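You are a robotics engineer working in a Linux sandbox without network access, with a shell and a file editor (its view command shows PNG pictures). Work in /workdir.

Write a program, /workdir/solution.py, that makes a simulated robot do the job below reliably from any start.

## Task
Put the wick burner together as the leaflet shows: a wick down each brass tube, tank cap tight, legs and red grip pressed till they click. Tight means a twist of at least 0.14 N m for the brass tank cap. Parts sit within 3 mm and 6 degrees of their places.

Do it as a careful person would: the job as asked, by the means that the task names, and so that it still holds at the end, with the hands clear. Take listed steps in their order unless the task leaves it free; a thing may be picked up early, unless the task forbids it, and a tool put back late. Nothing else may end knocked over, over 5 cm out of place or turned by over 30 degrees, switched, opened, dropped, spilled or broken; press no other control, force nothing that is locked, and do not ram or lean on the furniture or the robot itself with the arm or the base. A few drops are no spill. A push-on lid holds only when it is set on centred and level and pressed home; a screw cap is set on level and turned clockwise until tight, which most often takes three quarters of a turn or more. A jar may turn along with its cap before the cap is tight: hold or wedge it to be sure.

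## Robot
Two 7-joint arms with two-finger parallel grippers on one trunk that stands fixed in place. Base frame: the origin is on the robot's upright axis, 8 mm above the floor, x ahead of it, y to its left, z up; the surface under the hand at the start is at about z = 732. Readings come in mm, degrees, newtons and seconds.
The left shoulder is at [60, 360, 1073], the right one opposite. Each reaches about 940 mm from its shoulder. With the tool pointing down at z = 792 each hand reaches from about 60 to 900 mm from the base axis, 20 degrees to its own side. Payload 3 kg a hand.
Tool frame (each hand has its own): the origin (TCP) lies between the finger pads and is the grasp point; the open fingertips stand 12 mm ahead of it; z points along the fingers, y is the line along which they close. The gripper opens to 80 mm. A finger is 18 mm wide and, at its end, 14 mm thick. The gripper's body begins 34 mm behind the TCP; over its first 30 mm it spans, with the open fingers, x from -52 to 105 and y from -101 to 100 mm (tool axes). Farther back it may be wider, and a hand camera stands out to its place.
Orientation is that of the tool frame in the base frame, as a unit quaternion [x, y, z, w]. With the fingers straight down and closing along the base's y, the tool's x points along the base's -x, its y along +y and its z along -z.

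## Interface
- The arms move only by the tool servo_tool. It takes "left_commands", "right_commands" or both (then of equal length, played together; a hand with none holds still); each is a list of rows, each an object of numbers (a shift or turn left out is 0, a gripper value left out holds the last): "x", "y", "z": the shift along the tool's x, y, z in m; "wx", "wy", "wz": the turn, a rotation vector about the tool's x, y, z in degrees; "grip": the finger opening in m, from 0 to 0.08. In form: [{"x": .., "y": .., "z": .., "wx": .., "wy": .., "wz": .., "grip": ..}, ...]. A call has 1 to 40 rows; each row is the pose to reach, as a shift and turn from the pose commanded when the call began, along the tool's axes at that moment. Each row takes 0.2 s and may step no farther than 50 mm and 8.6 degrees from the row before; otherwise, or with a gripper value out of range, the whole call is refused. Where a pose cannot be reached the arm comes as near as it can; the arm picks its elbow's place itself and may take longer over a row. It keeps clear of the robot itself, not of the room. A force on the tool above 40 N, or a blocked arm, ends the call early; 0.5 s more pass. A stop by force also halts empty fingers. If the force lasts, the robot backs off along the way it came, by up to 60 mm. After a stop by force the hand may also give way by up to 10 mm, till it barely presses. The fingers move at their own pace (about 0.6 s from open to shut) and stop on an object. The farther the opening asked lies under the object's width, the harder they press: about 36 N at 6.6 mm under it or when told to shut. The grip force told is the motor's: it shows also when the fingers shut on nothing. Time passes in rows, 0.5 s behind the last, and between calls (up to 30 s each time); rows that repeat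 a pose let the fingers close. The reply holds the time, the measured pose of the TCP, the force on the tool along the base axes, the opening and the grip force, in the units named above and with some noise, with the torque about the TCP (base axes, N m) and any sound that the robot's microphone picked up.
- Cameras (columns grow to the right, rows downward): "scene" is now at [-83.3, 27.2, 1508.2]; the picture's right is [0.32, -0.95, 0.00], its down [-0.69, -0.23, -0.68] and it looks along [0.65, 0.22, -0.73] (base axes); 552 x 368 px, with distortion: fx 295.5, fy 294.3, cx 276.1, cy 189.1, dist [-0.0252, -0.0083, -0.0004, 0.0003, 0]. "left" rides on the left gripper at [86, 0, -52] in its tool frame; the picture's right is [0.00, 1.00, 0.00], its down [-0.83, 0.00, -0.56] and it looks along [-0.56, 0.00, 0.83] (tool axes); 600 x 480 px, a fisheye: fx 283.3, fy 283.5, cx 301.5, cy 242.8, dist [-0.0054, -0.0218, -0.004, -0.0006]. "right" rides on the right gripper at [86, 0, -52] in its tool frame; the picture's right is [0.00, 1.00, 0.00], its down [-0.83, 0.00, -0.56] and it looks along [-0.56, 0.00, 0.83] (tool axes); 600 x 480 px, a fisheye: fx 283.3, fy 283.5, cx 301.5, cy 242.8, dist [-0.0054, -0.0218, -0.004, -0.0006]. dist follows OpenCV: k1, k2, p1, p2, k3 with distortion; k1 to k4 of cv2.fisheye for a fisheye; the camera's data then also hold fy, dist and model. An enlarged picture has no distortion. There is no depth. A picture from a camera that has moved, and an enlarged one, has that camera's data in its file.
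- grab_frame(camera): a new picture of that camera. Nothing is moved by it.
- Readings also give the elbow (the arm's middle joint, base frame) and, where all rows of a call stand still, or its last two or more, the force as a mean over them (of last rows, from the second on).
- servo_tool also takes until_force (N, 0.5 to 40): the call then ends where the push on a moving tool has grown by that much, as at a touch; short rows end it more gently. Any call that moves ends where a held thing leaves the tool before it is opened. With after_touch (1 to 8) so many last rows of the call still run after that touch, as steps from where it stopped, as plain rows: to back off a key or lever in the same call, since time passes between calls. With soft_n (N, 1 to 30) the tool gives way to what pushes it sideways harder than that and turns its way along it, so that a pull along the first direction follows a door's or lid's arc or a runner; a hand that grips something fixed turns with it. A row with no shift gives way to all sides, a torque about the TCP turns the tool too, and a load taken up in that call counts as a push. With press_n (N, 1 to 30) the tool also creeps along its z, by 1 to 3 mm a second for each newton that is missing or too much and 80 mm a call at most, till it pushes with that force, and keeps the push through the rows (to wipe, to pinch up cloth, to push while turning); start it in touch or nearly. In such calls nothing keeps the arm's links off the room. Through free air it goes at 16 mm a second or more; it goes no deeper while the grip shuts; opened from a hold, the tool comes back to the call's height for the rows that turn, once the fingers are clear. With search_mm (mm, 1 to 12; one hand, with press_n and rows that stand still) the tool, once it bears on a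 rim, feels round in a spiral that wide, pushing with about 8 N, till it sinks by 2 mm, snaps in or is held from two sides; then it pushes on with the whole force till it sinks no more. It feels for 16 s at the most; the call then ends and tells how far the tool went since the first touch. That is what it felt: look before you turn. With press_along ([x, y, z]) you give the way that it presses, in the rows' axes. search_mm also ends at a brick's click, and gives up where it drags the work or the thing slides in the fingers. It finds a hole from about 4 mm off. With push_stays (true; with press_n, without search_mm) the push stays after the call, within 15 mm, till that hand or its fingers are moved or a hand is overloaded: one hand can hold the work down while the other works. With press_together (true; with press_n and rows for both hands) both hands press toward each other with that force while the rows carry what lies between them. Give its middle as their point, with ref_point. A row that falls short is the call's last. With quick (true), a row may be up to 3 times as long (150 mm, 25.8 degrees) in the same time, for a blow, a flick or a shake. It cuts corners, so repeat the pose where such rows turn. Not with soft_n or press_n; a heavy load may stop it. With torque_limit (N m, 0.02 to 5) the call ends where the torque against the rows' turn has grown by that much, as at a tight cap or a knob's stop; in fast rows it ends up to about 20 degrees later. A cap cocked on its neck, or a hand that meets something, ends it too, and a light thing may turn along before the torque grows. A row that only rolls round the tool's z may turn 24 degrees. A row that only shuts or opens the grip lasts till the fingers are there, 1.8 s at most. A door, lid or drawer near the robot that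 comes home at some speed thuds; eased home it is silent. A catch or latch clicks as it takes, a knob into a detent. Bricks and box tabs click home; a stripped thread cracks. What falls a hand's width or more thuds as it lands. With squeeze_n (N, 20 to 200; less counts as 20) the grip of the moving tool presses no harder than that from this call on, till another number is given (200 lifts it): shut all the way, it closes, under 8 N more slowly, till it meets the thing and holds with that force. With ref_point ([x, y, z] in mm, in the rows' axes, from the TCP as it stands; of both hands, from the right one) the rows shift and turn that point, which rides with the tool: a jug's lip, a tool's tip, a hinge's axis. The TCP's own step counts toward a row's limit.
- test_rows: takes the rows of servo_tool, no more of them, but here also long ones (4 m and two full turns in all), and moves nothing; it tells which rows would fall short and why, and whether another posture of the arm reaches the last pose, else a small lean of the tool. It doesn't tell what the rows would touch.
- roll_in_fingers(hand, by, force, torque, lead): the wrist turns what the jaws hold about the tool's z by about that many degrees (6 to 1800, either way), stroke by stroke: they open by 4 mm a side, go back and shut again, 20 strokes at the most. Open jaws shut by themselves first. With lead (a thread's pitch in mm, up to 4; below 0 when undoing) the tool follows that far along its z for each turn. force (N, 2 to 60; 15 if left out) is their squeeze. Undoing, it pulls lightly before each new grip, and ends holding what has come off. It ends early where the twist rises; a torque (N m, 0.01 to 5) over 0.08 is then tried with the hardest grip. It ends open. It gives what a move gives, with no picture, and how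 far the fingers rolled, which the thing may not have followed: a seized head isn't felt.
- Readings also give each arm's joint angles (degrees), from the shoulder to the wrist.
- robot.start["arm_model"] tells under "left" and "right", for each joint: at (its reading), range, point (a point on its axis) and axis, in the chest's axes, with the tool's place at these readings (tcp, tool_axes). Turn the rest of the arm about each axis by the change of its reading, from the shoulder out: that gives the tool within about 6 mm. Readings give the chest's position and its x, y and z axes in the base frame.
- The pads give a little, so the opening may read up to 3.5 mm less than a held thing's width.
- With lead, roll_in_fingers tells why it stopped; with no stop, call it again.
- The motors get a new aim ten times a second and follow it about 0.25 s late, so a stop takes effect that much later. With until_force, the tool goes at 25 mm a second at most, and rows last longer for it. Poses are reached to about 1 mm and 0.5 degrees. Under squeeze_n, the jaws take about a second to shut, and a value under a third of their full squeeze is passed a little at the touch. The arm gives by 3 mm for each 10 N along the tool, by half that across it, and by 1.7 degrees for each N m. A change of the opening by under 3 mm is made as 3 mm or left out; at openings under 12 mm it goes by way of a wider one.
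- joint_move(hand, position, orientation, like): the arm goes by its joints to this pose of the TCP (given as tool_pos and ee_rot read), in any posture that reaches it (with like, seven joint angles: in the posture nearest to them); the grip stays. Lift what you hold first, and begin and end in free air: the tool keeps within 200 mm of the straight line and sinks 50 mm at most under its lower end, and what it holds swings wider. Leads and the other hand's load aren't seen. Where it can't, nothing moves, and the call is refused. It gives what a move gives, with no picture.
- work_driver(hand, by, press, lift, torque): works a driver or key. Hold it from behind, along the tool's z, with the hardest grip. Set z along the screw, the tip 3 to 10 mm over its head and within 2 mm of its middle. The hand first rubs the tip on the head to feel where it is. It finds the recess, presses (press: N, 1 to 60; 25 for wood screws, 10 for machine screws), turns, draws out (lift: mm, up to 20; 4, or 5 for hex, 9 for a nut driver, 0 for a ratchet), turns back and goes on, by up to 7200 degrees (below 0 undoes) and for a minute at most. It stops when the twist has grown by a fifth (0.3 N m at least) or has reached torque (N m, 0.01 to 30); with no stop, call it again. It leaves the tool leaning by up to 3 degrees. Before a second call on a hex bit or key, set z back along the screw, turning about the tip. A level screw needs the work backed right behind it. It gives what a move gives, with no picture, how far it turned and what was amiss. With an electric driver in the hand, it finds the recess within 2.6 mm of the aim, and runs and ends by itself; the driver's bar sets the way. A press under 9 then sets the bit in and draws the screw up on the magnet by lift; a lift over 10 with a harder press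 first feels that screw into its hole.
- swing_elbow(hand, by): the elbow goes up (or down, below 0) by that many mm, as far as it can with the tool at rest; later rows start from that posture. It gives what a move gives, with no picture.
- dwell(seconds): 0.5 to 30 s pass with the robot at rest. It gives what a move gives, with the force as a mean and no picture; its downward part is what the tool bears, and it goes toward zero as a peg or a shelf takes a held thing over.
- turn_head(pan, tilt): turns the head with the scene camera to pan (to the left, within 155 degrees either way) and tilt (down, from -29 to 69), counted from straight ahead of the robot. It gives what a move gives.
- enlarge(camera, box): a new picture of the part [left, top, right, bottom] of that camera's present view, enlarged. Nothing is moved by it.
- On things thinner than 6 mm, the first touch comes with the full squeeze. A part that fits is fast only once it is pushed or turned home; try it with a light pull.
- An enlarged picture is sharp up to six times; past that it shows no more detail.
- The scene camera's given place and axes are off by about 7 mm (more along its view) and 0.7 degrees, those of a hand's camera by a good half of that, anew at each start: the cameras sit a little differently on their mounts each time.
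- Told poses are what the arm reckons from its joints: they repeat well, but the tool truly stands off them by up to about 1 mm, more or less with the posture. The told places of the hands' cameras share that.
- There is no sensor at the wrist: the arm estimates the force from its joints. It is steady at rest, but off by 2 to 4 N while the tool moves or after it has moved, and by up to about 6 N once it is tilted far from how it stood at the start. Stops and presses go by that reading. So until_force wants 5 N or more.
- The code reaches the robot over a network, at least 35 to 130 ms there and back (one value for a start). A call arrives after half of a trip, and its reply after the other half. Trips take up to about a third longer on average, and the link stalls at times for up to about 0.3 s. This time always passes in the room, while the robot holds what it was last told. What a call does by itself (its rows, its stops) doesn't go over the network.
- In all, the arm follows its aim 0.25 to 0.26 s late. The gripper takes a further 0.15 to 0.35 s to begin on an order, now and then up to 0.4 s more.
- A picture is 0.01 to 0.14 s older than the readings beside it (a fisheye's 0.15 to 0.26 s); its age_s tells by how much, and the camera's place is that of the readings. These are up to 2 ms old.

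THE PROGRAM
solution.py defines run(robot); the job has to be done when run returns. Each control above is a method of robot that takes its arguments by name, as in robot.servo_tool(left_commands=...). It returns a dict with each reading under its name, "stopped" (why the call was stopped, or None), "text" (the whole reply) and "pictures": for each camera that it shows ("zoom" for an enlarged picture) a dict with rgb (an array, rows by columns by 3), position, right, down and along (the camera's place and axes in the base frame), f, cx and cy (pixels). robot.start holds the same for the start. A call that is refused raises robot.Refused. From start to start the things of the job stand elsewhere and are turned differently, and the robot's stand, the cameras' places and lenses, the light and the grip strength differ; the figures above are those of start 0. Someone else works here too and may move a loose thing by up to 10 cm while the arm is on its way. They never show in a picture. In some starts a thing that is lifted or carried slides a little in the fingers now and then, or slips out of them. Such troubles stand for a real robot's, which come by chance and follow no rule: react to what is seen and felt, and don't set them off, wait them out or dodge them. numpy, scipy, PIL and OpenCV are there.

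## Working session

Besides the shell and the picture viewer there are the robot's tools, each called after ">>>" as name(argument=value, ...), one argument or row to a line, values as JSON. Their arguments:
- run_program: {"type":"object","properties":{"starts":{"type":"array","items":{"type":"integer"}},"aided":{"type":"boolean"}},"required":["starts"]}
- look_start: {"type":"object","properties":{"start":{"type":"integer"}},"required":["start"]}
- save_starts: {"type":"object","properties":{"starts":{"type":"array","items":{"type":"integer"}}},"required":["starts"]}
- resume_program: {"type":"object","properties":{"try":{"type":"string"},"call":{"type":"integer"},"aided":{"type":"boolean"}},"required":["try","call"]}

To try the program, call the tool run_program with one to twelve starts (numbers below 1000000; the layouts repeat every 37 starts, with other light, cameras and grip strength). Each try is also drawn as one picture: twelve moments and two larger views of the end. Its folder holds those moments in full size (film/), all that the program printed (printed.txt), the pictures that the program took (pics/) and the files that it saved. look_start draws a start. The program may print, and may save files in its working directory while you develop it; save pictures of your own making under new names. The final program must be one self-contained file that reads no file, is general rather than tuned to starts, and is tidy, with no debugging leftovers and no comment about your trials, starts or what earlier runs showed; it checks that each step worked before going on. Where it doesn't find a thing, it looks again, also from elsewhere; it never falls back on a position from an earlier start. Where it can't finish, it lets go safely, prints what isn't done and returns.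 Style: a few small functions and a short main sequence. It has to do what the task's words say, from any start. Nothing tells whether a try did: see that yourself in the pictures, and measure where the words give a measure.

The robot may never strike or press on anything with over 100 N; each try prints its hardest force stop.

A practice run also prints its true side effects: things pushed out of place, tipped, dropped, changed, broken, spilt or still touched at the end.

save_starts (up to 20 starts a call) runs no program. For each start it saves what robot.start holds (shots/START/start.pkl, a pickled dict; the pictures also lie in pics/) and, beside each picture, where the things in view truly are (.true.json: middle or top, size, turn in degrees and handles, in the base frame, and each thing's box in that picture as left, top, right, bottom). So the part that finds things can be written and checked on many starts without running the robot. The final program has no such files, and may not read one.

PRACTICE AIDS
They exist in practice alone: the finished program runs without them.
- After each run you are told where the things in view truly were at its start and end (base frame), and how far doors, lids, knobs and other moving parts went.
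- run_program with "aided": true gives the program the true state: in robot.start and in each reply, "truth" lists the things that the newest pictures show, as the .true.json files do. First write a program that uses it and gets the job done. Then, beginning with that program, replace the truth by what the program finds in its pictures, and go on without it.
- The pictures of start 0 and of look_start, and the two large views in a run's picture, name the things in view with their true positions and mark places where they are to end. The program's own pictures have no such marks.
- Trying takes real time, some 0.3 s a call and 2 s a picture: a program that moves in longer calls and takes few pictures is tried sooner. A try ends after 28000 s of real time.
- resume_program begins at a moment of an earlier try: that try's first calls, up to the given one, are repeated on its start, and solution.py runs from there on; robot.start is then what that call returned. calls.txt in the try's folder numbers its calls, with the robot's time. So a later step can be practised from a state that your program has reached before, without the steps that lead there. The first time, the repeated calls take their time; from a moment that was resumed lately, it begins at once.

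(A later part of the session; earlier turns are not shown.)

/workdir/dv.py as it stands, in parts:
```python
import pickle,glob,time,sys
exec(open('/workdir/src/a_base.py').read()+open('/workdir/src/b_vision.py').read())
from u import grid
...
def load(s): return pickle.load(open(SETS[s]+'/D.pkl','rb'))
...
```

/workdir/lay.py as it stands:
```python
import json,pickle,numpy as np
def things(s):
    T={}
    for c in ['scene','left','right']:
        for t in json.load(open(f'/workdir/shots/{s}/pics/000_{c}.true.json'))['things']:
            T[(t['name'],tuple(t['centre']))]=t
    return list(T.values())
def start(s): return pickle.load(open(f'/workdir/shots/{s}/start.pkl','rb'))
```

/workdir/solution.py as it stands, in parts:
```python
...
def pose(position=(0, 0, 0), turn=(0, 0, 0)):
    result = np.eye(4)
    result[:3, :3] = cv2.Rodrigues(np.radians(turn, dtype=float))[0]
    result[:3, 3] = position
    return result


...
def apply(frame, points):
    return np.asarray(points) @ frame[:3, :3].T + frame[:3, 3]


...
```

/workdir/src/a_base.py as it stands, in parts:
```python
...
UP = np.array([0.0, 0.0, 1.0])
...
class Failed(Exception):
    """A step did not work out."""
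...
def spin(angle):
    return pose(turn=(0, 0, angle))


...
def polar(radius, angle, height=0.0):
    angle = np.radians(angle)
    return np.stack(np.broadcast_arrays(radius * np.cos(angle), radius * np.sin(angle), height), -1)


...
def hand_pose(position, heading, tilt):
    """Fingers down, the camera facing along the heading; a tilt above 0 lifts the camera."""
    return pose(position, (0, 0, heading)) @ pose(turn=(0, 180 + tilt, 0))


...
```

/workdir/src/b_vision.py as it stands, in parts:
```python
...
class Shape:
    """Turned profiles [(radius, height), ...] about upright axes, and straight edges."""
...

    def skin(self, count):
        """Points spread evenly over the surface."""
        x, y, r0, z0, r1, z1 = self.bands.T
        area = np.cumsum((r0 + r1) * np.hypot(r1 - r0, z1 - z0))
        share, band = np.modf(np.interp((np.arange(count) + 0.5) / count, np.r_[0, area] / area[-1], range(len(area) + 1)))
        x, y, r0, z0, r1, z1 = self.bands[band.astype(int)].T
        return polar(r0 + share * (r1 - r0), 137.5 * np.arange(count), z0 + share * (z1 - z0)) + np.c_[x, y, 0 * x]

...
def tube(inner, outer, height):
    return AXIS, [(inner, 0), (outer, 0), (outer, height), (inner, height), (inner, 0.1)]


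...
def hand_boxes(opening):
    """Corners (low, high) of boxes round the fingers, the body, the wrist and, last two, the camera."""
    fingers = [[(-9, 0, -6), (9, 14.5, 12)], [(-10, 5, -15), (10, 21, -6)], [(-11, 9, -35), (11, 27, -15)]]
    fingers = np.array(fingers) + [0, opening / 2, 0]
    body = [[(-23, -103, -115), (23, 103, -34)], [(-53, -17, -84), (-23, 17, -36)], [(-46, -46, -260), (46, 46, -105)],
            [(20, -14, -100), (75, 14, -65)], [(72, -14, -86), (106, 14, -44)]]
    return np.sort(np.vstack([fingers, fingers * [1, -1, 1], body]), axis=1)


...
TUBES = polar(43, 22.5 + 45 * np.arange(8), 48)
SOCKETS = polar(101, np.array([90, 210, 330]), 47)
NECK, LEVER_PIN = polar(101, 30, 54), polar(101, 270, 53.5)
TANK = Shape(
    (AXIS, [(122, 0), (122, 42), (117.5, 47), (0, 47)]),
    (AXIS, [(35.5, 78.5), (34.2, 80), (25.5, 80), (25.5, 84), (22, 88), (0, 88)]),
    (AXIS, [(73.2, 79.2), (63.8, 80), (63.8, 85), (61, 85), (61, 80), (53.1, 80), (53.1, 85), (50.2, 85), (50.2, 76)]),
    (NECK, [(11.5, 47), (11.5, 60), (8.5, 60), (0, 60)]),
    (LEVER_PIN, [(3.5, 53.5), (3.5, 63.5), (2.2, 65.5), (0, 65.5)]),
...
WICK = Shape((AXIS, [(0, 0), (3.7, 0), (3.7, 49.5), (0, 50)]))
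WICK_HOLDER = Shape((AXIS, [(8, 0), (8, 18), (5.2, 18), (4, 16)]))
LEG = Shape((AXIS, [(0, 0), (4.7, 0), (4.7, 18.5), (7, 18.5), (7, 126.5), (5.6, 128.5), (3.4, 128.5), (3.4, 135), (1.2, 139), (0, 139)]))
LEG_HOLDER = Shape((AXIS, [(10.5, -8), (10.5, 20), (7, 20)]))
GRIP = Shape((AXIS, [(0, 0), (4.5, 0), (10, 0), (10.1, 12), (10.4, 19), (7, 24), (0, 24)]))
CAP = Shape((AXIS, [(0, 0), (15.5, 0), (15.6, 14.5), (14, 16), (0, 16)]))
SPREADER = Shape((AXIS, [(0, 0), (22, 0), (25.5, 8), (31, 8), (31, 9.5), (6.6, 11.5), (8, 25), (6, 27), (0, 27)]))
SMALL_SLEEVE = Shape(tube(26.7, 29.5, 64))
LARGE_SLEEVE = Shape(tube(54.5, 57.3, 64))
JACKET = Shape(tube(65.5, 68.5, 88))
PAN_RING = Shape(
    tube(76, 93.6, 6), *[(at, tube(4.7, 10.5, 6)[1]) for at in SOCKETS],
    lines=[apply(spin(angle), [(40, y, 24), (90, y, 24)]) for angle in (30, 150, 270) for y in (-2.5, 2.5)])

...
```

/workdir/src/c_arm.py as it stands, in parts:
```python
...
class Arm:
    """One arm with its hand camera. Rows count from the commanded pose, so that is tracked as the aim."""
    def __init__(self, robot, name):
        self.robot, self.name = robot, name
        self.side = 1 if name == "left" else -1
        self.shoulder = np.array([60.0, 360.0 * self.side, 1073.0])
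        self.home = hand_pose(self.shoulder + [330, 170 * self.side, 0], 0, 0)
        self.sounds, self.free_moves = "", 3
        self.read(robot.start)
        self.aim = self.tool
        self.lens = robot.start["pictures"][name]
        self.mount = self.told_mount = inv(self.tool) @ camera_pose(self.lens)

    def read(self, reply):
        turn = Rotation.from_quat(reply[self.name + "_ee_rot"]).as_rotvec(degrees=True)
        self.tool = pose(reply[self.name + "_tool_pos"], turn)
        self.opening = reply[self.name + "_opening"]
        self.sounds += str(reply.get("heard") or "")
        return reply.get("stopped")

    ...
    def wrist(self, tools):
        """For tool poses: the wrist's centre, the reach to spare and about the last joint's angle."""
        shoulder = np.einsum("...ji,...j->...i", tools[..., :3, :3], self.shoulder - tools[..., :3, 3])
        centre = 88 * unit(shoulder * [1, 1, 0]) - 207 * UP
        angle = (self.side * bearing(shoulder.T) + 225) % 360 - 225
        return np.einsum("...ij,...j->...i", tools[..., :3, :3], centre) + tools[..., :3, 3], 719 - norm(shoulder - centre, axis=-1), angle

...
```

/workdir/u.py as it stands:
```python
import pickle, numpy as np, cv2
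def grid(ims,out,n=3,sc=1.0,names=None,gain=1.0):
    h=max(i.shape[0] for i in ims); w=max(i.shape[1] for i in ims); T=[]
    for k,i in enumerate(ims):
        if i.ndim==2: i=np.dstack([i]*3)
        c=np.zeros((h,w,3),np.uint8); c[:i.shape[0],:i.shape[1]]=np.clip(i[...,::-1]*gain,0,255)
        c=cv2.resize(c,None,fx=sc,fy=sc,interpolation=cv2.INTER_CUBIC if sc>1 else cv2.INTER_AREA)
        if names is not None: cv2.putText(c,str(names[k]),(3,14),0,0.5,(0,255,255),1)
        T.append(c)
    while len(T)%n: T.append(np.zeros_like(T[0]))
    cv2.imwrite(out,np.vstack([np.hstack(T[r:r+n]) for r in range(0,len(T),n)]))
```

```bash
cd /workdir && python3 -c "
from dv import *
ims=[]
for s in (0,14,21):
    D=load(s); ims+=[D[5]['rgb'],D[10]['rgb'],D[11]['rgb']]
grid(ims,'v/a.png',3,1,gain=1.3)
"
```

```text
(no output)
```

View /workdir/v/a.png

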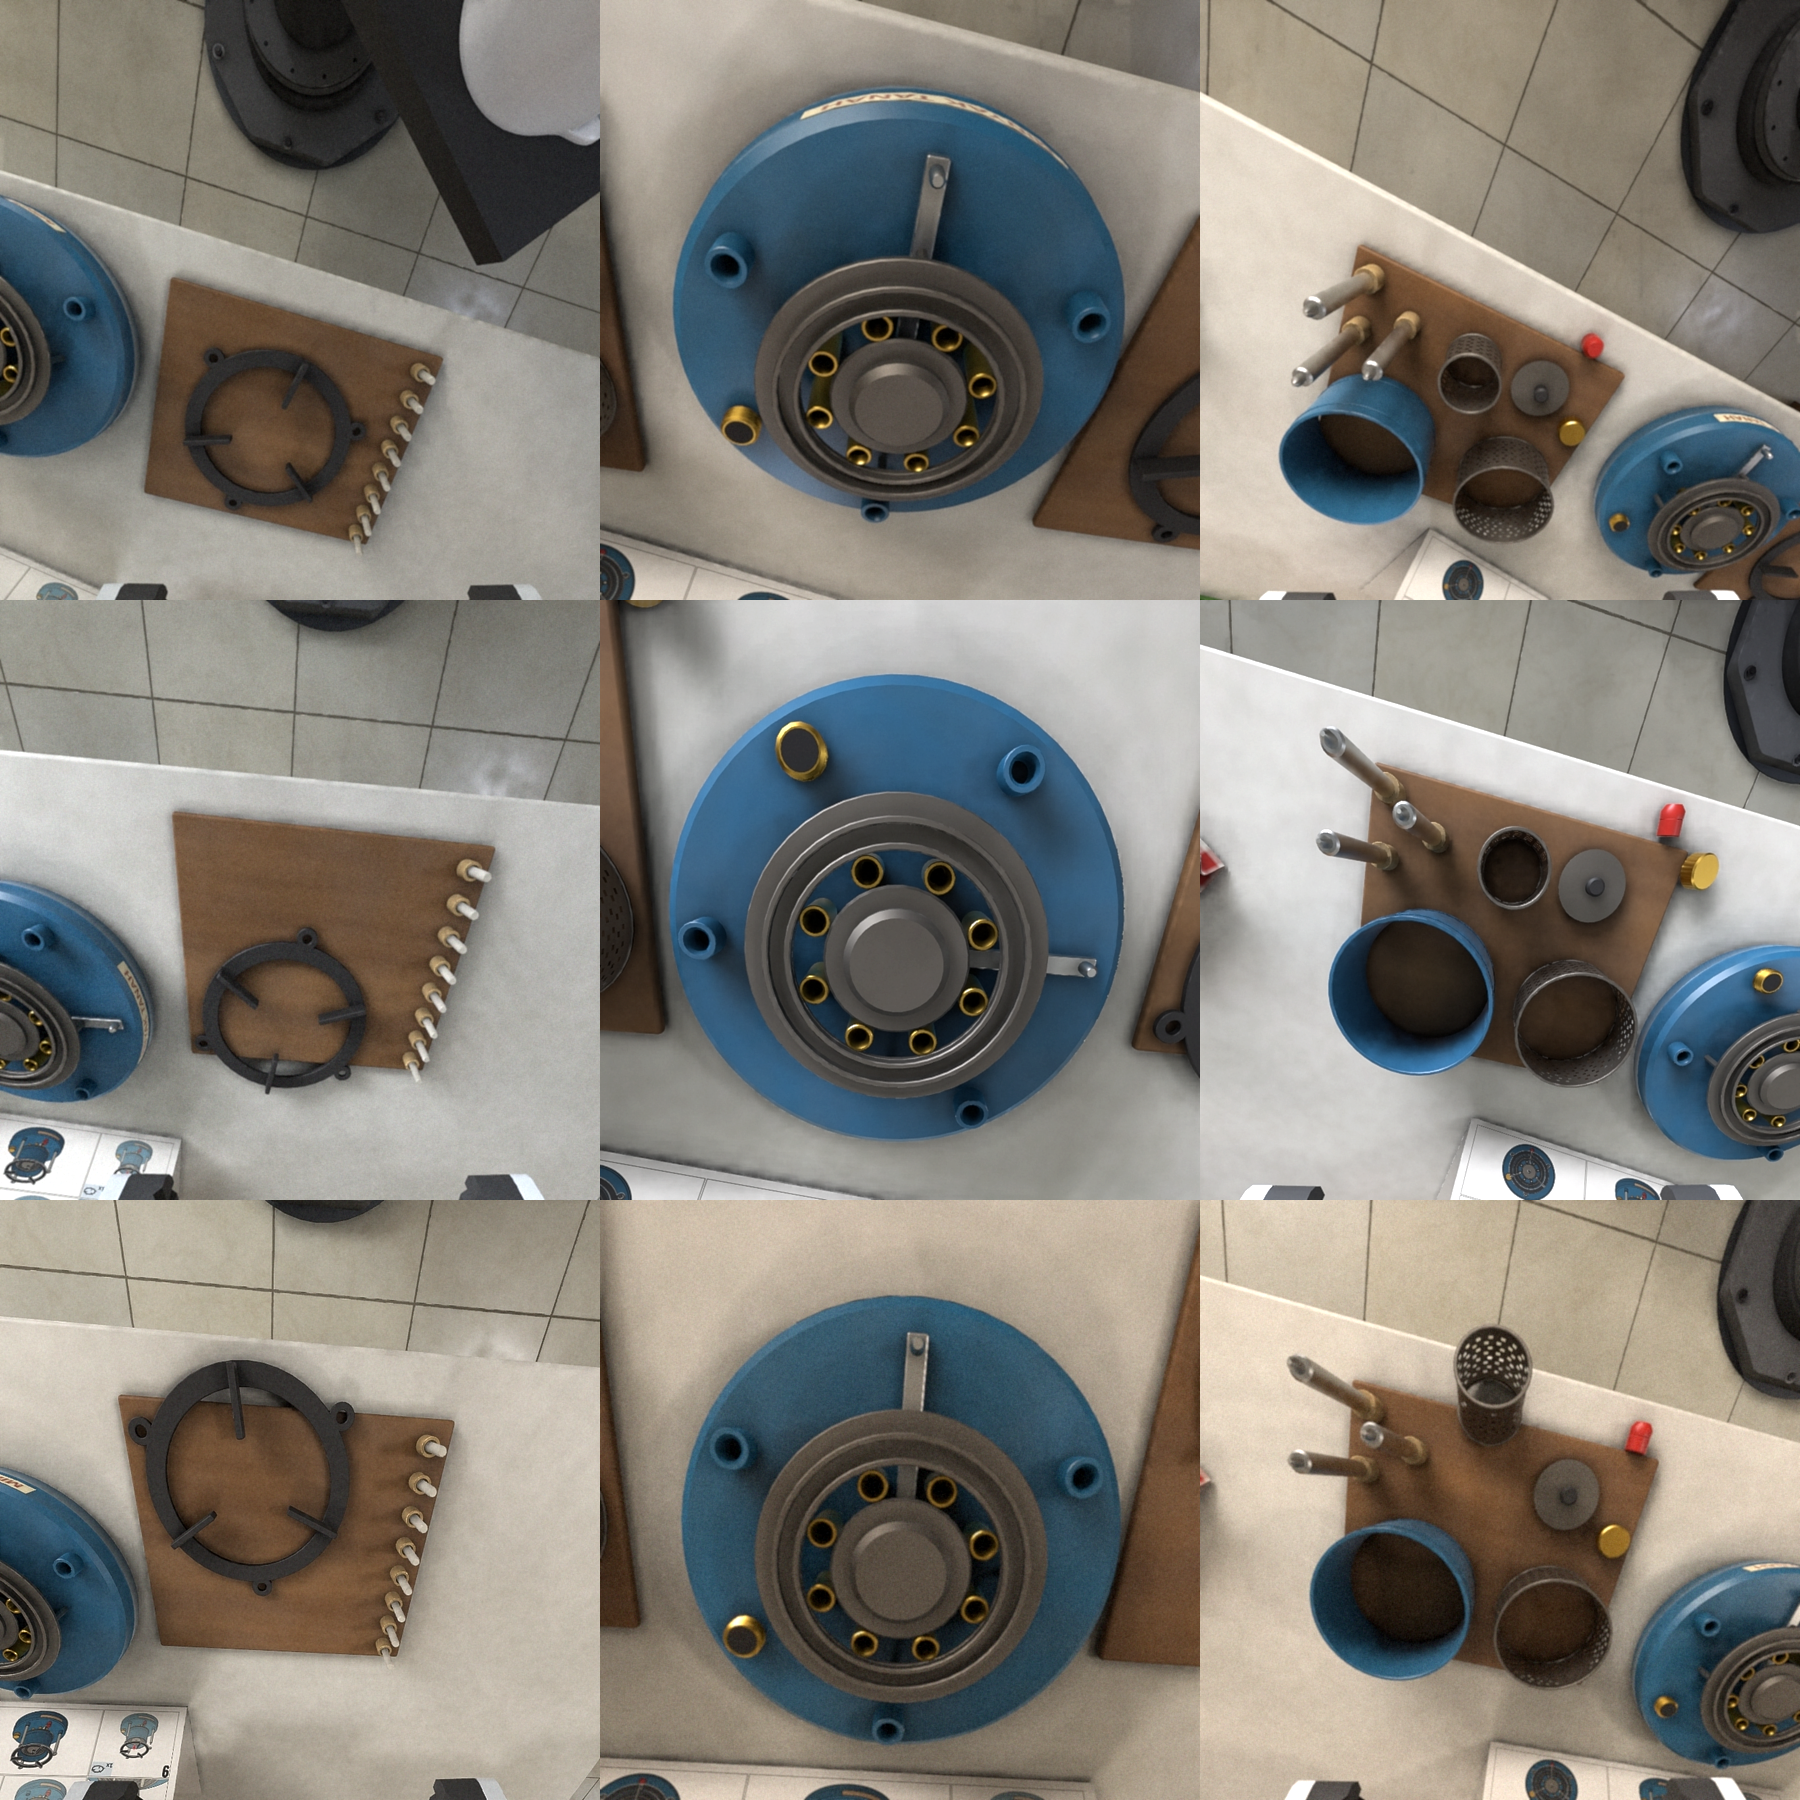

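```bash
cd /workdir && python3 -c "
from dv import *
for s in range(37):
    t=[t for t in things(s) if 'burner tank' in t['name']][0]; F=pose([*t['centre'][:2],t['foot_top_z'][0]],(0,0,t['yaw']))
    n=apply(F,NECK); print(s,[int(norm(n[:2]-[60,y])) for y in (360,-360)],end='; ')
print(np.__version__,cv2.__version__)
"; cat runs/010_start7/solution.py | tail -60; cat runs/010_start7/log.txt | tail -30
```

```text
0 [643, 855]; 1 [960, 684]; 2 [857, 604]; 3 [841, 751]; 4 [811, 749]; 5 [897, 714]; 6 [1020, 639]; 7 [777, 684]; 8 [1002, 655]; 9 [1028, 699]; 10 [1037, 717]; 11 [964, 701]; 12 [917, 739]; 13 [1005, 706]; 14 [941, 581]; 15 [803, 485]; 16 [934, 669]; 17 [942, 745]; 18 [1036, 627]; 19 [874, 744]; 20 [900, 723]; 21 [1039, 723]; 22 [839, 698]; 23 [885, 784]; 24 [976, 598]; 25 [823, 748]; 26 [1001, 677]; 27 [984, 790]; 28 [964, 599]; 29 [784, 655]; 30 [886, 596]; 31 [991, 795]; 32 [928, 699]; 33 [993, 710]; 34 [698, 603]; 35 [985, 717]; 36 [984, 628]; 2.3.5 4.12.0
    def pose(s,h): return np.array(s.st[h+'_tool_pos'],float), Rot.from_quat(s.st[h+'_ee_rot']).as_matrix()
    def move(s,h,pos,R=None,step=40,grip=None,hold=0,**kw):
        p0,R0=s.pose(h)
        if R is None: R=R0
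        d=R0.T@(np.array(pos,float)-p0); w=Rot.from_matrix(R0.T@R).as_rotvec(degrees=True)
        n=int(max(1,np.ceil(np.linalg.norm(d)/step),np.ceil(np.linalg.norm(w)/8)))
        rows=[dict(zip(['x','y','z','wx','wy','wz'],map(float,np.r_[d/1000,w]*min(i,n)/n))) for i in range(1,n+1+hold)]
        if grip is not None: rows[0]['grip']=grip/1000
        r=s.upd(s.r.servo_tool(**{h+'_commands':rows},**kw))
        print('move',h,np.round(pos,1),'->',r[h+'_tool_pos'],'rot err',np.round(Rot.from_matrix(s.pose(h)[1]@R.T).as_rotvec(degrees=True),2),r[h+'_wrist_force'],r[h+'_opening'],r['stopped'],list(r['pictures']),r['time'],r[h+'_joint angles'])
        return r
    def look(s,h,target,dist,head,tilt):
        R=tool_rot(head,tilt); cam=np.array(target)-dist*R@np.array([-.563,0,.826])
        return s.move(h,cam-R@np.array([86,0,-52.]),R)
    def frame(s,h): return s.r.grab_frame(camera=h)['pictures'][h]
    def zoom(s,h,p,P,half):
        u,v=project(p,P); return s.r.enlarge(camera=h,box=[int(u-half*1.25),int(v-half),int(u+half*1.25),int(v+half)])['pictures']['zoom']
LOG=open('log.txt','w')
def log(*a): print(*a,file=LOG,flush=True)
np.set_printoptions(suppress=True,precision=2,linewidth=200)
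class Y(X):
    def __init__(s,robot):
        super().__init__(robot); s.cmd={h:s.pose(h) for h in('left','right')}; s.D=[]
    def move(s,h,pos=None,R=None,step=40,grip=None,hold=0,**kw):
        p0,R0=s.cmd[h]
        if R is None: R=R0
        if pos is None: pos=p0
        pos=np.array(pos,float); d=R0.T@(pos-p0); w=Rot.from_matrix(R0.T@R).as_rotvec(degrees=True)
        n=int(max(1,np.ceil(np.linalg.norm(d)/step),np.ceil(np.linalg.norm(w)/8)))
        n=min(n,40-hold)
        rows=[dict(zip(['x','y','z','wx','wy','wz'],map(float,np.r_[d/1000,w]*min(i,n)/n))) for i in range(1,n+1+hold)]
        if grip is not None: rows[0]['grip']=grip/1000
        r=s.upd(s.r.servo_tool(**{h+'_commands':rows},**kw)); s.cmd[h]=(pos,R)
        ex={k:str(v)[:150] for k,v in r.items() if (k not in s.r.start and 'allow' not in k and 'mean' not in k and 'stop' not in k and k!='truth') or (k=='stopped' and v)}
        if kw or ex or grip==0: log(h[0],s.pose(h)[0],'e',(s.pose(h)[0]-pos).round(1),'F',r[h+'_wrist_force'],'T',r[h+'_ft_torque'],'op',r[h+'_opening'],r[h+'_gripper_force'],ex or '')
        if r['stopped'] or 'press_n' in kw: s.cmd[h]=s.pose(h)
        return r
    def fine(s,h,pos,R):
        s.move(h,pos,R)
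        for i in range(2):
            e=np.array(pos)-s.pose(h)[0]
            if np.linalg.norm(e)>.4: s.move(h,s.cmd[h][0]+e)
        s.cmd[h]=(np.array(pos,float),R)
    def shot(s,h,name,P,rad):
        p0,R=s.pose(h); p=dict(f=283.3,fy=283.5,cx=301.5,cy=242.8,model='fisheye',dist=[-0.0054,-0.0218,-0.004,-0.0006]); p.update(position=p0+R@[86,0,-52],right=R@[0,1,0],down=R@[-.826,0,-.563],along=R@[-.563,0,.826])
        u,v=project(p,P); half=max(48,283*rad/np.linalg.norm(P-p['position']))
        r=s.r.enlarge(camera=h,box=[max(0,int(u-half)),max(0,int(v-half)),min(600,int(u+half)),min(480,int(v+half))]); z=r['pictures']['zoom']
        s.D.append(dict(z,name=name,hand=h,tp=p0,tR=R,opening=s.st[h+'_opening'])); pickle.dump(s.D,open('D.pkl','wb'))
        t=min(r['truth'],key=lambda t:np.linalg.norm(np.array(t['centre'])-P)); log('   shot',len(s.D)-1,name,t['name'],t['centre'],t['tilt'],t['yaw'],t['foot_top_z'])
def run(robot):
    x=Y(robot); h='right'; Z=np.array([0,0,1.]); yaw=-93.6
    p=np.array([689.8,-98.,813.])
    def look():
        x.move(h,p+35*Z); x.move(h,None,tool_rot(yaw+30));  x.shot(h,'cap',p,25)
    x.move(h,grip=37); look()
    for k in range(12):
        x.move(h,None,tool_rot(yaw+30+30)); x.move(h,p,step=10)
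        r=x.upd(robot.roll_in_fingers(hand=h,by=60,force=20,torque=.25,lead=3))
        log({k:str(v)[:200] for k,v in r.items() if k not in robot.start or k in('stopped','time','right_ft_torque','right_opening','right_tool_pos')},Rot.from_matrix(x.pose(h)[1]@tool_rot(yaw+60).T).as_rotvec(degrees=True))
        x.cmd[h]=x.pose(h); x.move(h,grip=37); look()
   shot 0 cap brass tank cap [690.0, -97.0, 804.0] 0 8.0 [796.0, 812.0]
{'stopped': 'None', 'time': '139.1', 'left_mean force': '[1.25, 0.68, 1.72]', 'right_tool_pos': '[690.2, -97.4, 812.7]', 'right_mean force': '[-2.26, 0.76, 0.22]', 'right_ft_torque': '[-0.09, -0.19, -0.06]', 'right_opening': '46.7', 'fingers rolled': '60.0', 'strokes': '1'} [ -0.15  -0.08 -60.21]
   shot 1 cap brass tank cap [690.0, -97.0, 804.0] 0 -49.0 [796.0, 812.0]
{'stopped': 'None', 'time': '151.5', 'left_mean force': '[2.19, 0.73, 1.3]', 'right_tool_pos': '[690.2, -97.8, 812.6]', 'right_mean force': '[-1.2, -0.29, 2.32]', 'right_ft_torque': '[-0.07, -0.15, -0.15]', 'right_opening': '45.8', 'fingers rolled': '60.0', 'strokes': '1'} [  0.11  -0.03 -59.8 ]
   shot 2 cap brass tank cap [690.0, -97.0, 803.0] 0 -109.0 [795.0, 811.0]
{'stopped': 'None', 'time': '163.8', 'left_mean force': '[1.89, 0.06, 0.77]', 'right_tool_pos': '[689.9, -97.6, 812.5]', 'right_mean force': '[-0.93, -1.14, -0.36]', 'right_ft_torque': '[-0.07, -0.27, -0.11]', 'right_opening': '45.8', 'fingers rolled': '60.0', 'strokes': '1'} [  0.26   0.05 -59.8 ]
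   shot 3 cap brass tank cap [690.0, -97.0, 803.0] 0 -169.0 [795.0, 811.0]
{'stopped': 'None', 'time': '176.3', 'left_mean force': '[1.96, -0.7, 0.4]', 'right_tool_pos': '[689.8, -97.9, 812.9]', 'right_mean force': '[0.01, 0.81, -0.25]', 'right_ft_torque': '[-0.07, 0.0, -0.16]', 'right_opening': '45.8', 'fingers rolled': '60.0', 'strokes': '1'} [  0.     0.   -60.21]
   shot 4 cap brass tank cap [690.0, -98.0, 802.0] 0 131.0 [794.0, 810.0]
{'stopped': 'None', 'time': '188.8', 'left_mean force': '[2.23, 0.1, -0.32]', 'right_tool_pos': '[690.0, -97.4, 812.0]', 'right_mean force': '[-1.85, 0.28, 0.86]', 'right_ft_torque': '[-0.17, -0.17, -0.01]', 'right_opening': '45.8', 'fingers rolled': '60.0', 'strokes': '1'} [ -0.19   0.18 -59.96]
   shot 5 cap brass tank cap [690.0, -98.0, 802.0] 0 71.0 [794.0, 810.0]
{'stopped': 'None', 'time': '201.6', 'left_mean force': '[1.95, 0.49, 1.03]', 'right_tool_pos': '[689.8, -98.1, 812.8]', 'right_mean force': '[-0.96, -0.24, -0.5]', 'right_ft_torque': '[0.03, -0.17, -0.03]', 'right_opening': '45.4', 'fingers rolled': '60.0', 'strokes': '1'} [  0.    0.  -59.8]
   shot 6 cap brass tank cap [690.0, -98.0, 801.0] 0 11.0 [793.0, 809.0]
{'stopped': 'the twist at the wrist rose to the torque asked for', 'time': '221.6', 'left_mean force': '[1.31, 0.8, 1.07]', 'right_tool_pos': '[689.9, -98.0, 812.6]', 'right_mean force': '[-2.75, -0.28, -0.08]', 'right_ft_torque': '[-0.04, -0.24, 0.0]', 'right_opening': '45.4', 'fingers rolled': '12.0', 'strokes': '2'} [ -0.22   0.07 -28.92]
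   shot 7 cap brass tank cap [688.0, -98.0, 801.0] 0 -18.0 [793.0, 809.0]
{'stopped': 'the twist at the wrist rose to the torque asked for', 'time': '239.6', 'left_mean force': '[0.65, 1.43, 1.0]', 'right_tool_pos': '[689.5, -98.9, 812.8]', 'right_mean force': '[-0.92, -0.57, 0.24]', 'right_ft_torque': '[0.03, -0.12, -0.08]', 'right_opening': '45.4', 'fingers rolled': '2.0', 'strokes': '2'} [ 0.    0.   -1.68]
   shot 8 cap brass tank cap [689.0, -98.0, 801.0] 0 -19.0 [793.0, 809.0]
{'stopped': 'the twist at the wrist rose to the torque asked for', 'time': '258.0', 'left_mean force': '[1.62, 1.78, 1.89]', 'right_tool_pos': '[689.5, -98.7, 812.9]', 'right_mean force': '[0.02, 0.82, 1.23]', 'right_ft_torque': '[-0.24, -0.1, -0.08]', 'right_opening': '45.8', 'fingers rolled': '2.0', 'strokes': '2'} [-0.11  0.03 -3.23]
   shot 9 cap brass tank cap [689.0, -98.0, 801.0] 0 -19.0 [793.0, 809.0]
{'stopped': 'the twist at the wrist rose to the torque asked for', 'time': '276.2', 'left_mean force': '[2.35, 1.94, 1.17]', 'right_tool_pos': '[689.4, -98.6, 812.9]', 'right_mean force': '[-2.34, 1.15, 1.59]', 'right_ft_torque': '[-0.15, -0.23, -0.12]', 'right_opening': '45.8', 'fingers rolled': '1.0', 'strokes': '2'} [-0.14 -0.08 -1.68]
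   shot 10 cap brass tank cap [689.0, -98.0, 801.0] 0 -19.0 [793.0, 809.0]
{'stopped': 'the twist at the wrist rose to the torque asked for', 'time': '294.6', 'left_mean force': '[1.4, 1.31, 0.38]', 'right_tool_pos': '[689.3, -98.1, 813.5]', 'right_mean force': '[-0.25, 1.1, 0.66]', 'right_ft_torque': '[-0.24, 0.07, -0.01]', 'right_opening': '45.8', 'fingers rolled': '1.0', 'strokes': '2'} [ 0.03  0.11 -2.04]
   shot 11 cap brass tank cap [689.0, -98.0, 801.0] 0 -19.0 [793.0, 809.0]
{'stopped': 'the twist at the wrist rose to the torque asked for', 'time': '313.0', 'left_mean force': '[1.07, 1.44, -0.42]', 'right_tool_pos': '[689.4, -98.3, 812.5]', 'right_mean force': '[-1.64, 2.45, 1.45]', 'right_ft_torque': '[-0.3, -0.14, -0.17]', 'right_opening': '45.4', 'fingers rolled': '1.0', 'strokes': '2'} [ 0.    0.   -1.57]
   shot 12 cap brass tank cap [689.0, -98.0, 801.0] 0 -19.0 [793.0, 809.0]
```

```bash
cd /workdir && python3 - <<'EOF'
import re
p='src/b_vision.py'; s=open(p).read()
s=s.replace("""    fingers = [[(-9, 0, -6), (9, 14.5, 12)], [(-10, 5, -15), (10, 21, -6)], [(-11, 9, -35), (11, 27, -15)]]
""","""    fingers = [[(-9, 0, -6), (9, 14.5, 12)], [(-10, 5, -11), (10, 17, -6)],
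               [(-10, 5, -17), (10, 21, -11)], [(-11, 9, -35), (11, 27, -17)]]
""")
s=s.replace("""    tube(76, 93.6, 6), *[(at, tube(4.7, 10.5, 6)[1]) for at in SOCKETS],
    lines=[apply(spin(angle), [(40, y, 24), (90, y, 24)]) for angle in (30, 150, 270) for y in (-2.5, 2.5)])""",
"""    tube(76, 93.6, 6), *[(polar(101, angle), tube(4.7, 10.5, 6)[1]) for angle in (60, 180, 300)],
    lines=[apply(spin(angle), [(40, y, 24), (90, y, 24)]) for angle in (0, 120, 240) for y in (-2.5, 2.5)])""")
s=s.replace('''    def skin(self, count):''','''    def joined(self, other, position=0 * UP):
        moved = [(position[:2] + at[:2], np.add(profile, [0, position[2]])) for at, profile in other.profiles]
        return Shape(*self.profiles, *moved)

    def skin(self, count):''')
open(p,'w').write(s)
EOF
cat > src/d_plan.py <<'EOF'
# ------------------------------------------------------------------- parts

ANY, RED, BRASS = ((0, 0, 0), (9, 9, 9)), ((1.8, 0.6, 0), (9, 1.3, 2)), ((1, 0, 0), (1.7, 0.63, 2))
BLUE, SOOTY = ((0, 1.12, 0), (0.85, 3, 2)), ((0.95, 0.8, 0), (1.24, 1.1, 0.55))
GREY, PALE = ((0.92, 0.88, 0), (1.12, 1.12, 0.62)), ((0.92, 0.7, 0.25), (1.25, 1.1, 2))
BROWN = ((1.18, 0.6, 0.15), (1.55, 0.87, 0.65))
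BOARD = 10
STANCES = [(tilt, 8) for tilt in range(30, -51, -10)] + [(-50, 11), (-50, 14)]


@dataclass(eq=False)
class Kind:
    name: str
    shape: Shape
    colour: tuple
    places: list                      # of its foot, in the tank's axes
    entry: float                      # how far above its place it begins to engage
    hold: tuple                       # where the fingers take it, closing along its y
    width: float
    drop: float = 0                   # how far above its place it is let go
    fastening: str = ""
    holder: Shape = None
    turns: range = range(0, 360, 10)  # about its own axis, which all look the same

    def grasps(self):
        """Tool poses in the part's axes."""
        headings = (0, 180) if any(self.hold[:2]) else (0,)
        return np.array([hand_pose(self.hold, heading, tilt) @ pose(-depth * UP) for heading in headings for tilt, depth in STANCES])


LEAFLET = [
    Kind("wick", WICK, PALE, TUBES, 32, (0, 0, 36), 7, drop=12, holder=WICK_HOLDER),
    Kind("red grip", GRIP, RED, [LEVER_PIN], 12, (0, 0, 14), 20, fastening="click"),
    Kind("tank cap", CAP, BRASS, [NECK], 12, (0, 0, 11), 31, fastening="thread"),
    Kind("small sleeve", SMALL_SLEEVE, SOOTY, [80 * UP], 6, (0, 0, 48), 59),
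    Kind("flame spreader", SPREADER, GREY, [136 * UP], 6, (0, 0, 19), 15),
    Kind("large sleeve", LARGE_SLEEVE, SOOTY, [80 * UP], 5, (0, 55.9, 53), 3),
    Kind("jacket", JACKET, BLUE, [80 * UP], 5, (0, 67, 76), 3),
    Kind("leg", LEG, PALE, SOCKETS, 19, (0, 0, 110), 14, fastening="click", holder=LEG_HOLDER),
    Kind("pan ring", PAN_RING, GREY, [175.5 * UP], 11, (50, 0, 12), 5, turns=range(30, 360, 120))]


@dataclass(eq=False)
class Thing:
    shape: Shape
    frame: np.ndarray
    kind: Kind = None


@dataclass(eq=False)
class Seat:
    """A place for a part, on the burner or in a holder."""
    base: Thing
    position: np.ndarray
    entry: float
    drop: float = 0

    @property
    def frame(self):
        return self.base.frame @ pose(self.position)


# ---------------------------------------------------------------- planning

class Relief:
    """A map of the heights on the table, widened by several margins."""
    MARGINS = (0, 2, 4, 10, 20)

    def __init__(self, floor, boards, things):
        skins = [apply(thing.frame, thing.shape.skin(int(4 * thing.shape.radius * (thing.shape.radius + thing.shape.height))))
                 for thing in things]
        points = np.vstack([boards, *skins])
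        heights = np.full((600, 1100), floor - 2, np.float32)
        np.maximum.at(heights, self.cells(points), points[:, 2].astype(np.float32))
        discs = [cv2.getStructuringElement(cv2.MORPH_ELLIPSE, (margin + 1, margin + 1)) for margin in self.MARGINS]
        self.layers = np.dstack([cv2.dilate(heights, disc) + margin for disc, margin in zip(discs, self.MARGINS)])

    @staticmethod
    def cells(points):
        return np.clip(points[..., 0] / 2, 0, 599).astype(int), np.clip(points[..., 1] / 2 + 550, 0, 1099).astype(int)

    def cost(self, points, weights):
        """For each set of points: the sum of the weights of the margins that it enters."""
        return (self.layers[self.cells(points)] > points[..., 2:]).any(-2) @ weights


def box_points(boxes, spacing):
    points = []
    for low, high in boxes:
        lattice = np.array(list(itertools.product(*[np.linspace(a, b, int((b - a) / spacing) + 2) for a, b in zip(low, high)])))
        points.append(lattice[((lattice == low) | (lattice == high)).any(1)])
    return np.vstack(points)


NEVER = 1000


def room_costs(relief, kind, frame, tools, opening):
    """How cramped each tool pose is, and how badly its camera sees the part."""
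    def carried(points):
        return points @ tools[:, :3, :3].transpose(0, 2, 1) + tools[:, None, :3, 3]

    fingers, body = np.split(hand_boxes(opening), [8])
    eye, target = carried(np.array([[86, 0, -52]])), apply(frame, min(kind.shape.height, 36) * UP)
    sight = target + np.linspace(0, 1, 30)[:, None] * (eye - target)
    sight = np.where(norm((sight - target)[..., :2], axis=-1, keepdims=True) > kind.shape.radius + 6, sight, eye)
    return (relief.cost(carried(box_points(fingers, 6)), [NEVER, 8, 3, 0.5, 0])
            + relief.cost(carried(box_points(body, 13)), [NEVER, NEVER, 30, 4, 1])
            + relief.cost(sight, [5, 0, 1, 0, 0]))


def arm_costs(arm, tools, height):
    """How awkward each tool pose is for the arm, also when lifted to the height."""
    _, spare, swivel = arm.wrist(tools)
    lifted = tools.copy()
    lifted[:, 2, 3] = height
    spare = np.minimum(spare, arm.wrist(lifted)[1] + 5)
    costs = 80 / np.maximum(spare, 1) + (swivel / 70) ** 2 + 20 * (1 + tools[:, 2, 2]) + 200 * tools[:, 2, 1] ** 2
    barred = (spare < 6) | (swivel < -185) | (swivel > 95) | (abs(tools[:, 2, 1]) > 0.2)
    for refused in arm.refused:
        barred |= (abs(tools - refused) < [0.15, 0.15, 0.15, 15]).all((1, 2))
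    return costs + NEVER * barred


@dataclass
class Move:
    """One arm takes a part, turned about its axis by the first turn, to a seat, turned by the second."""
    arm: Arm
    part: Thing
    seat: Seat
    grasp: np.ndarray
    turns: list


def plan(relief, arms, parts, seats, stops, height):
    """The first move of the easiest way to fill the hardest seat, directly or by way of a stop."""
    kind = parts[0].kind
    grasps, costs = kind.grasps(), {}
    weakness = np.resize([depth - 8 for _, depth in STANCES], len(grasps))[:, None]
    for spot in parts + seats + stops:
        turns = np.array(kind.turns) - kind.turns[0] * (spot in parts)
        tools = (spot.frame @ np.array([spin(turn) for turn in turns]) @ grasps[:, None]).reshape(-1, 4, 4)
        table = np.array([arm_costs(arm, tools, height) for arm in arms])
        usable = table.min(0) < NEVER
        table[:, usable] += room_costs(relief, kind, spot.frame, tools[usable], kind.width + (14 if spot in parts else 8))
        table = table.reshape(len(arms), len(grasps), -1) + weakness
        costs[spot] = table.min(2), turns[table.argmin(2)]

    def hop(start, end):
        return costs[start][0] + costs[end][0]

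    def route(part, seat):
        detours = [(hop(part, stop).min() + 10 + hop(stop, seat).min(), part, stop) for stop in stops]
        return min([(hop(part, seat).min(), part, seat)] + detours, key=first)

    routes = [[route(part, seat) for part in parts] for seat in seats]
    routes = [options for options in routes if min(options, key=first)[0] < NEVER]
    if not routes:
        raise Failed(f"no way to bring the {kind.name} to its place")
    _, part, seat = min(max(routes, key=lambda options: sum(map(first, options))), key=first)
    choice = np.unravel_index(hop(part, seat).argmin(), (len(arms), len(grasps)))
    log('plan', kind.name, 'cost %.1f' % _, 'hop %.1f+%.1f' % (costs[part][0][choice], costs[seat][0][choice]), arms[choice[0]].name, STANCES[choice[1] % len(STANCES)], 'stop' if seat in stops else '')
    return Move(arms[choice[0]], part, seat, grasps[choice[1]], [costs[spot][1][choice] for spot in (part, seat)])


EOF
sed -i 's/NECK, LEVER_PIN = polar(101, 30, 54), polar(101, 270, 53.5)/NECK, LEVER_PIN = polar(101, 30, 48), polar(101, 270, 54)/' src/b_vision.py
sed -i 's/self.sounds, self.free_moves = "", 3/self.sounds, self.free_moves, self.refused = "", 3, []/' src/c_arm.py
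cat > t6.py <<'EOF'
from dv import *
from lay import start
exec(open('src/c_arm.py').read()+open('src/d_plan.py').read())
OUT=[]
def log(*a): OUT.append(a)
R={**pickle.load(open('R1.pkl','rb')),**pickle.load(open('R2.pkl','rb'))}
class Rob: pass
SHORT=['wick','grip','cap','small','spreader','large','jacket','leg','ring']
for s in eval(sys.argv[1]):
    r=Rob(); r.start=start(s); arms=[Arm(r,n) for n in('left','right')]
    T=things(s); t=[t for t in T if 'burner tank' in t['name']][0]; z=t['foot_top_z'][0]; burner=Thing(TANK,pose([*t['centre'][:2],z],(0,0,t['yaw'])))
    parts=[];holders=[]
    for k,n in zip(LEAFLET,SHORT):
        if (s,n) in R: F=[f@spin(30*(n=='ring')) for f in R[s,n]]
        else: F=[pose([*t['centre'][:2],t['foot_top_z'][0]],(0,0,t['yaw']+30)) for t in T if n in t['name'] and 'burner tank' not in t['name']]
        parts+=[Thing(k.shape,f,k) for f in F]
        if k.holder: holders+=[Thing(k.holder,f) for f in F]
    t0=time.time(); out=[]
    for k in LEAFLET:
        seats=[Seat(burner,p,k.entry) for p in k.places]; n=0; o=[]
        while seats and n<20:
            n+=1; P=[p for p in parts if p.kind is k]
            if not P: break
            stops=[Seat(h,0*UP,18) for h in holders if h.shape is k.holder and all(norm(h.frame[:3,3]-p.frame[:3,3])>5 for p in P)]
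            if k.name in('red grip','tank cap'): stops=[Seat(burner,polar(100,a,47),0) for a in range(0,360,60)]
            rel=Relief(z,np.zeros((0,3)),[burner]+parts+holders)
            try: m=plan(rel,arms,P,seats,stops,rel.layers[...,0].max()+25+k.hold[2]+8)
            except Failed as e: o.append('FAIL'); break
            a=OUT[-1]; o.append('%s%d%s:%s'%(a[4][0],a[5][0],'*'*bool(a[6]),'+'.join('%.0f'%float(x) for x in a[3][4:].split('+'))))
            m.part.frame=m.seat.frame
            if m.seat in seats: seats.remove(m.seat); parts.remove(m.part); burner.shape=burner.shape.joined(k.shape,m.seat.position)
        out.append(k.name.split()[0][:5]+' '+' '.join(o))
    print(s,' | '.join(out),'%.0fs'%(time.time()-t0),flush=True)
EOF
(python3 t6.py "range(0,18)" > o1.txt 2>&1 &  python3 t6.py "range(18,37)" > o2.txt 2>&1; wait; cat o1.txt o2.txt)
```

```text
0 wick FAIL | red l0:2+1 | tank l20:23+3 | small l-10:3+1 | flame l-10:5+1 | large l0:2+5 | jacke r-30:16+4 | leg l-30:6+6 r-10:3+3 r-20:4+2 | pan l0:1+0 3s
1 wick FAIL | red  | tank  | small r0:1+0 | flame r-10:4+1 | large r0:1+5 | jacke r0:1+1 | leg r-10:2+2 r0:2+1 | pan r0:2+0 2s
2 wick FAIL | red r0:2+2 | tank r-30:12+4 | small r0:2+1 | flame r-10:4+1 | large r-10:2+5 | jacke r0:1+1 | leg r-10:2+7 r0:2+2 r0:2+1 | pan r-10:2+1 3s
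3 wick FAIL | red  | tank  | small r-10:2+1 | flame r-10:4+2 | large r0:1+6 | jacke r0:1+2 | leg r20:3+10 r-10:2+3 | pan l10:2+2 2s
4 wick FAIL | red r0:1+1 | tank r0:9+4 | small r-10:3+1 | flame r-10:4+2 | large r0:1+6 | jacke r0:1+2 | leg r20:3+10 r-10:2+3 r0:2+1 | pan l0:1+1 3s
5 wick FAIL | red  | tank  | small r0:1+1 | flame r-10:4+1 | large r0:1+5 | jacke r0:2+1 | leg r-10:2+3 r0:2+1 | pan r0:1+0 2s
6 wick FAIL | red r-20:3+2 | tank r10:2+2 | small r0:2+0 | flame r-10:4+1 | large r0:1+5 | jacke r0:1+1 | leg r0:2+2 r0:2+1 r0:2+0 | pan r10:1+1 3s
7 wick FAIL | red  | tank  | small r-10:1+1 | flame r-10:4+1 | large r0:1+6 | jacke r0:1+1 | leg r-10:2+2 r0:2+2 | pan l0:0+1 2s
8 wick FAIL | red  | tank  | small r0:1+0 | flame r-10:4+1 | large r0:1+5 | jacke r0:1+1 | leg r0:2+2 r0:2+1 | pan r10:1+1 2s
9 wick FAIL | red FAIL | tank r10:20+2 | small r0:2+0 | flame r-10:4+1 | large r0:2+5 | jacke r0:2+1 | leg r0:2+3 r0:2+1 r0:2+1 | pan r0:0+0 3s
10 wick FAIL | red r0:1+1 | tank r0:7+4 | small r-10:3+1 | flame r-10:4+1 | large r0:1+5 | jacke r0:2+1 | leg r-10:2+4 r0:2+1 r0:2+1 | pan r0:0+0 3s
11 wick FAIL | red  | tank  | small r-10:2+1 | flame r0:4+1 | large r0:1+5 | jacke r0:2+1 | leg r-10:2+4 r0:2+1 | pan r-10:1+1 2s
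12 wick FAIL | red r0:1+1 | tank r-10:5+5 | small r0:3+1 | flame r0:4+1 | large r-10:2+5 | jacke r0:2+1 | leg r-10:2+5 r0:2+1 r0:2+1 | pan r0:1+1 3s
13 wick FAIL | red  | tank  | small r-10:2+1 | flame r-10:4+1 | large r0:1+5 | jacke r0:1+1 | leg r-10:2+3 r0:2+1 | pan r0:0+0 2s
14 wick FAIL | red FAIL | tank r-20:4+2 | small r0:2+1 | flame r-10:4+1 | large r0:1+5 | jacke r0:2+1 | leg r0:2+4 r0:2+2 r0:2+0 | pan r0:1+1 3s
15 wick FAIL | red  | tank  | small r-10:1+1 | flame r-10:4+1 | large r0:1+5 | jacke r0:1+1 | leg r0:2+1 r0:2+1 | pan r10:1+1 2s
16 wick FAIL | red  | tank  | small r0:2+0 | flame r-10:4+1 | large r-10:2+5 | jacke r0:1+1 | leg r0:2+2 r0:2+1 | pan r0:2+0 2s
17 wick FAIL | red FAIL | tank r20:15+6 | small r0:2+1 | flame r-10:4+1 | large r0:2+6 | jacke r-10:2+1 | leg r10:3+9 r0:2+1 r0:2+1 | pan r0:2+1 3s
18 wick FAIL | red r0:3+1 | tank r-10:8+4 | small r0:3+0 | flame r0:4+1 | large r0:1+5 | jacke r0:1+1 | leg r0:2+2 r0:2+1 r0:2+0 | pan r0:1+0 3s
19 wick FAIL | red l-50:22+11 | tank r20:52+10 | small r0:2+1 | flame r-10:4+1 | large r-10:2+6 | jacke r-10:2+1 | leg r-20:3+10 r0:2+1 r0:3+1 | pan r-10:2+1 3s
20 wick FAIL | red r0:1+1 | tank r20:20+5 | small r-10:2+1 | flame r-10:4+1 | large r0:1+6 | jacke r0:1+1 | leg r-10:2+7 r0:2+1 r0:2+1 | pan r-10:3+1 3s
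21 wick FAIL | red FAIL | tank r-20:12+6 | small r10:3+1 | flame r-10:4+1 | large r-10:1+5 | jacke r0:2+1 | leg r-10:2+3 r0:2+1 r0:2+1 | pan r0:0+0 3s
22 wick FAIL | red r-50:16+11 | tank r20:11+4 | small r-10:3+1 | flame r-10:4+1 | large r0:1+5 | jacke r0:1+1 | leg r-10:2+4 r0:2+2 r0:2+0 | pan l0:1+1 3s
23 wick FAIL | red  | tank  | small r-10:1+1 | flame r-10:4+2 | large r-10:2+6 | jacke r-10:2+2 | leg r30:6+11 r-10:2+2 | pan l0:2+2 2s
24 wick FAIL | red r0:7+1 | tank r0:2+3 | small r-10:2+1 | flame r-10:4+1 | large r0:1+5 | jacke r0:1+1 | leg r0:2+1 r0:2+1 r0:2+0 | pan r10:2+1 3s
25 wick FAIL | red r0:2+1 | tank r30:14+7 | small r-10:3+1 | flame r-10:4+2 | large r-10:1+6 | jacke r0:1+2 | leg r20:3+10 r-10:2+3 r0:2+1 | pan l0:1+1 3s
26 wick FAIL | red  | tank  | small r0:2+0 | flame r-10:4+1 | large r0:1+5 | jacke r0:1+1 | leg r0:2+2 r0:2+1 | pan r0:1+0 2s
27 wick FAIL | red FAIL | tank r30:16+25 | small r-10:2+1 | flame r-10:4+2 | large r-10:2+6 | jacke r-10:2+2 | leg r-20:3+12 r-10:2+2 r-10:3+1 | pan r0:1+1 3s
28 wick FAIL | red  | tank  | small r-10:2+1 | flame r-10:4+1 | large r10:1+5 | jacke r0:1+1 | leg r0:2+1 r0:2+1 | pan r0:2+0 2s
29 wick FAIL | red r0:1+4 | tank FAIL | small r-10:2+1 | flame r-10:4+2 | large r-10:2+6 | jacke r-10:2+2 | leg r-20:3+14 r-10:2+2 r0:2+1 | pan r-10:2+1 3s
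30 wick FAIL | red  | tank  | small r-10:1+1 | flame r-10:4+1 | large r0:2+5 | jacke r-10:2+1 | leg r-10:2+6 r0:3+2 | pan r0:2+1 2s
31 wick FAIL | red  | tank  | small r-10:2+1 | flame r-10:4+2 | large r-10:2+6 | jacke r-10:3+2 | leg r-20:3+14 r-10:3+2 | pan r0:1+1 2s
32 wick FAIL | red  | tank  | small r0:2+1 | flame r-10:4+1 | large r0:1+5 | jacke r0:1+1 | leg r0:2+4 r0:2+1 | pan r0:3+0 2s
33 wick FAIL | red  | tank  | small r0:2+1 | flame r-10:4+1 | large r-10:2+5 | jacke r0:1+1 | leg r-10:2+4 r0:2+1 | pan r0:2+0 2s
34 wick FAIL | red  | tank  | small r0:1+1 | flame r-10:4+1 | large r0:1+5 | jacke r0:1+1 | leg r10:2+9 r0:2+1 | pan l0:0+2 2s
35 wick FAIL | red  | tank  | small r0:1+1 | flame r-10:4+1 | large r0:1+5 | jacke r0:2+1 | leg r-10:2+4 r0:2+1 | pan r0:1+0 2s
36 wick FAIL | red  | tank  | small r0:2+0 | flame r-10:4+1 | large r0:1+5 | jacke r0:1+1 | leg r0:2+2 r0:2+1 | pan r0:0+0 2s
```

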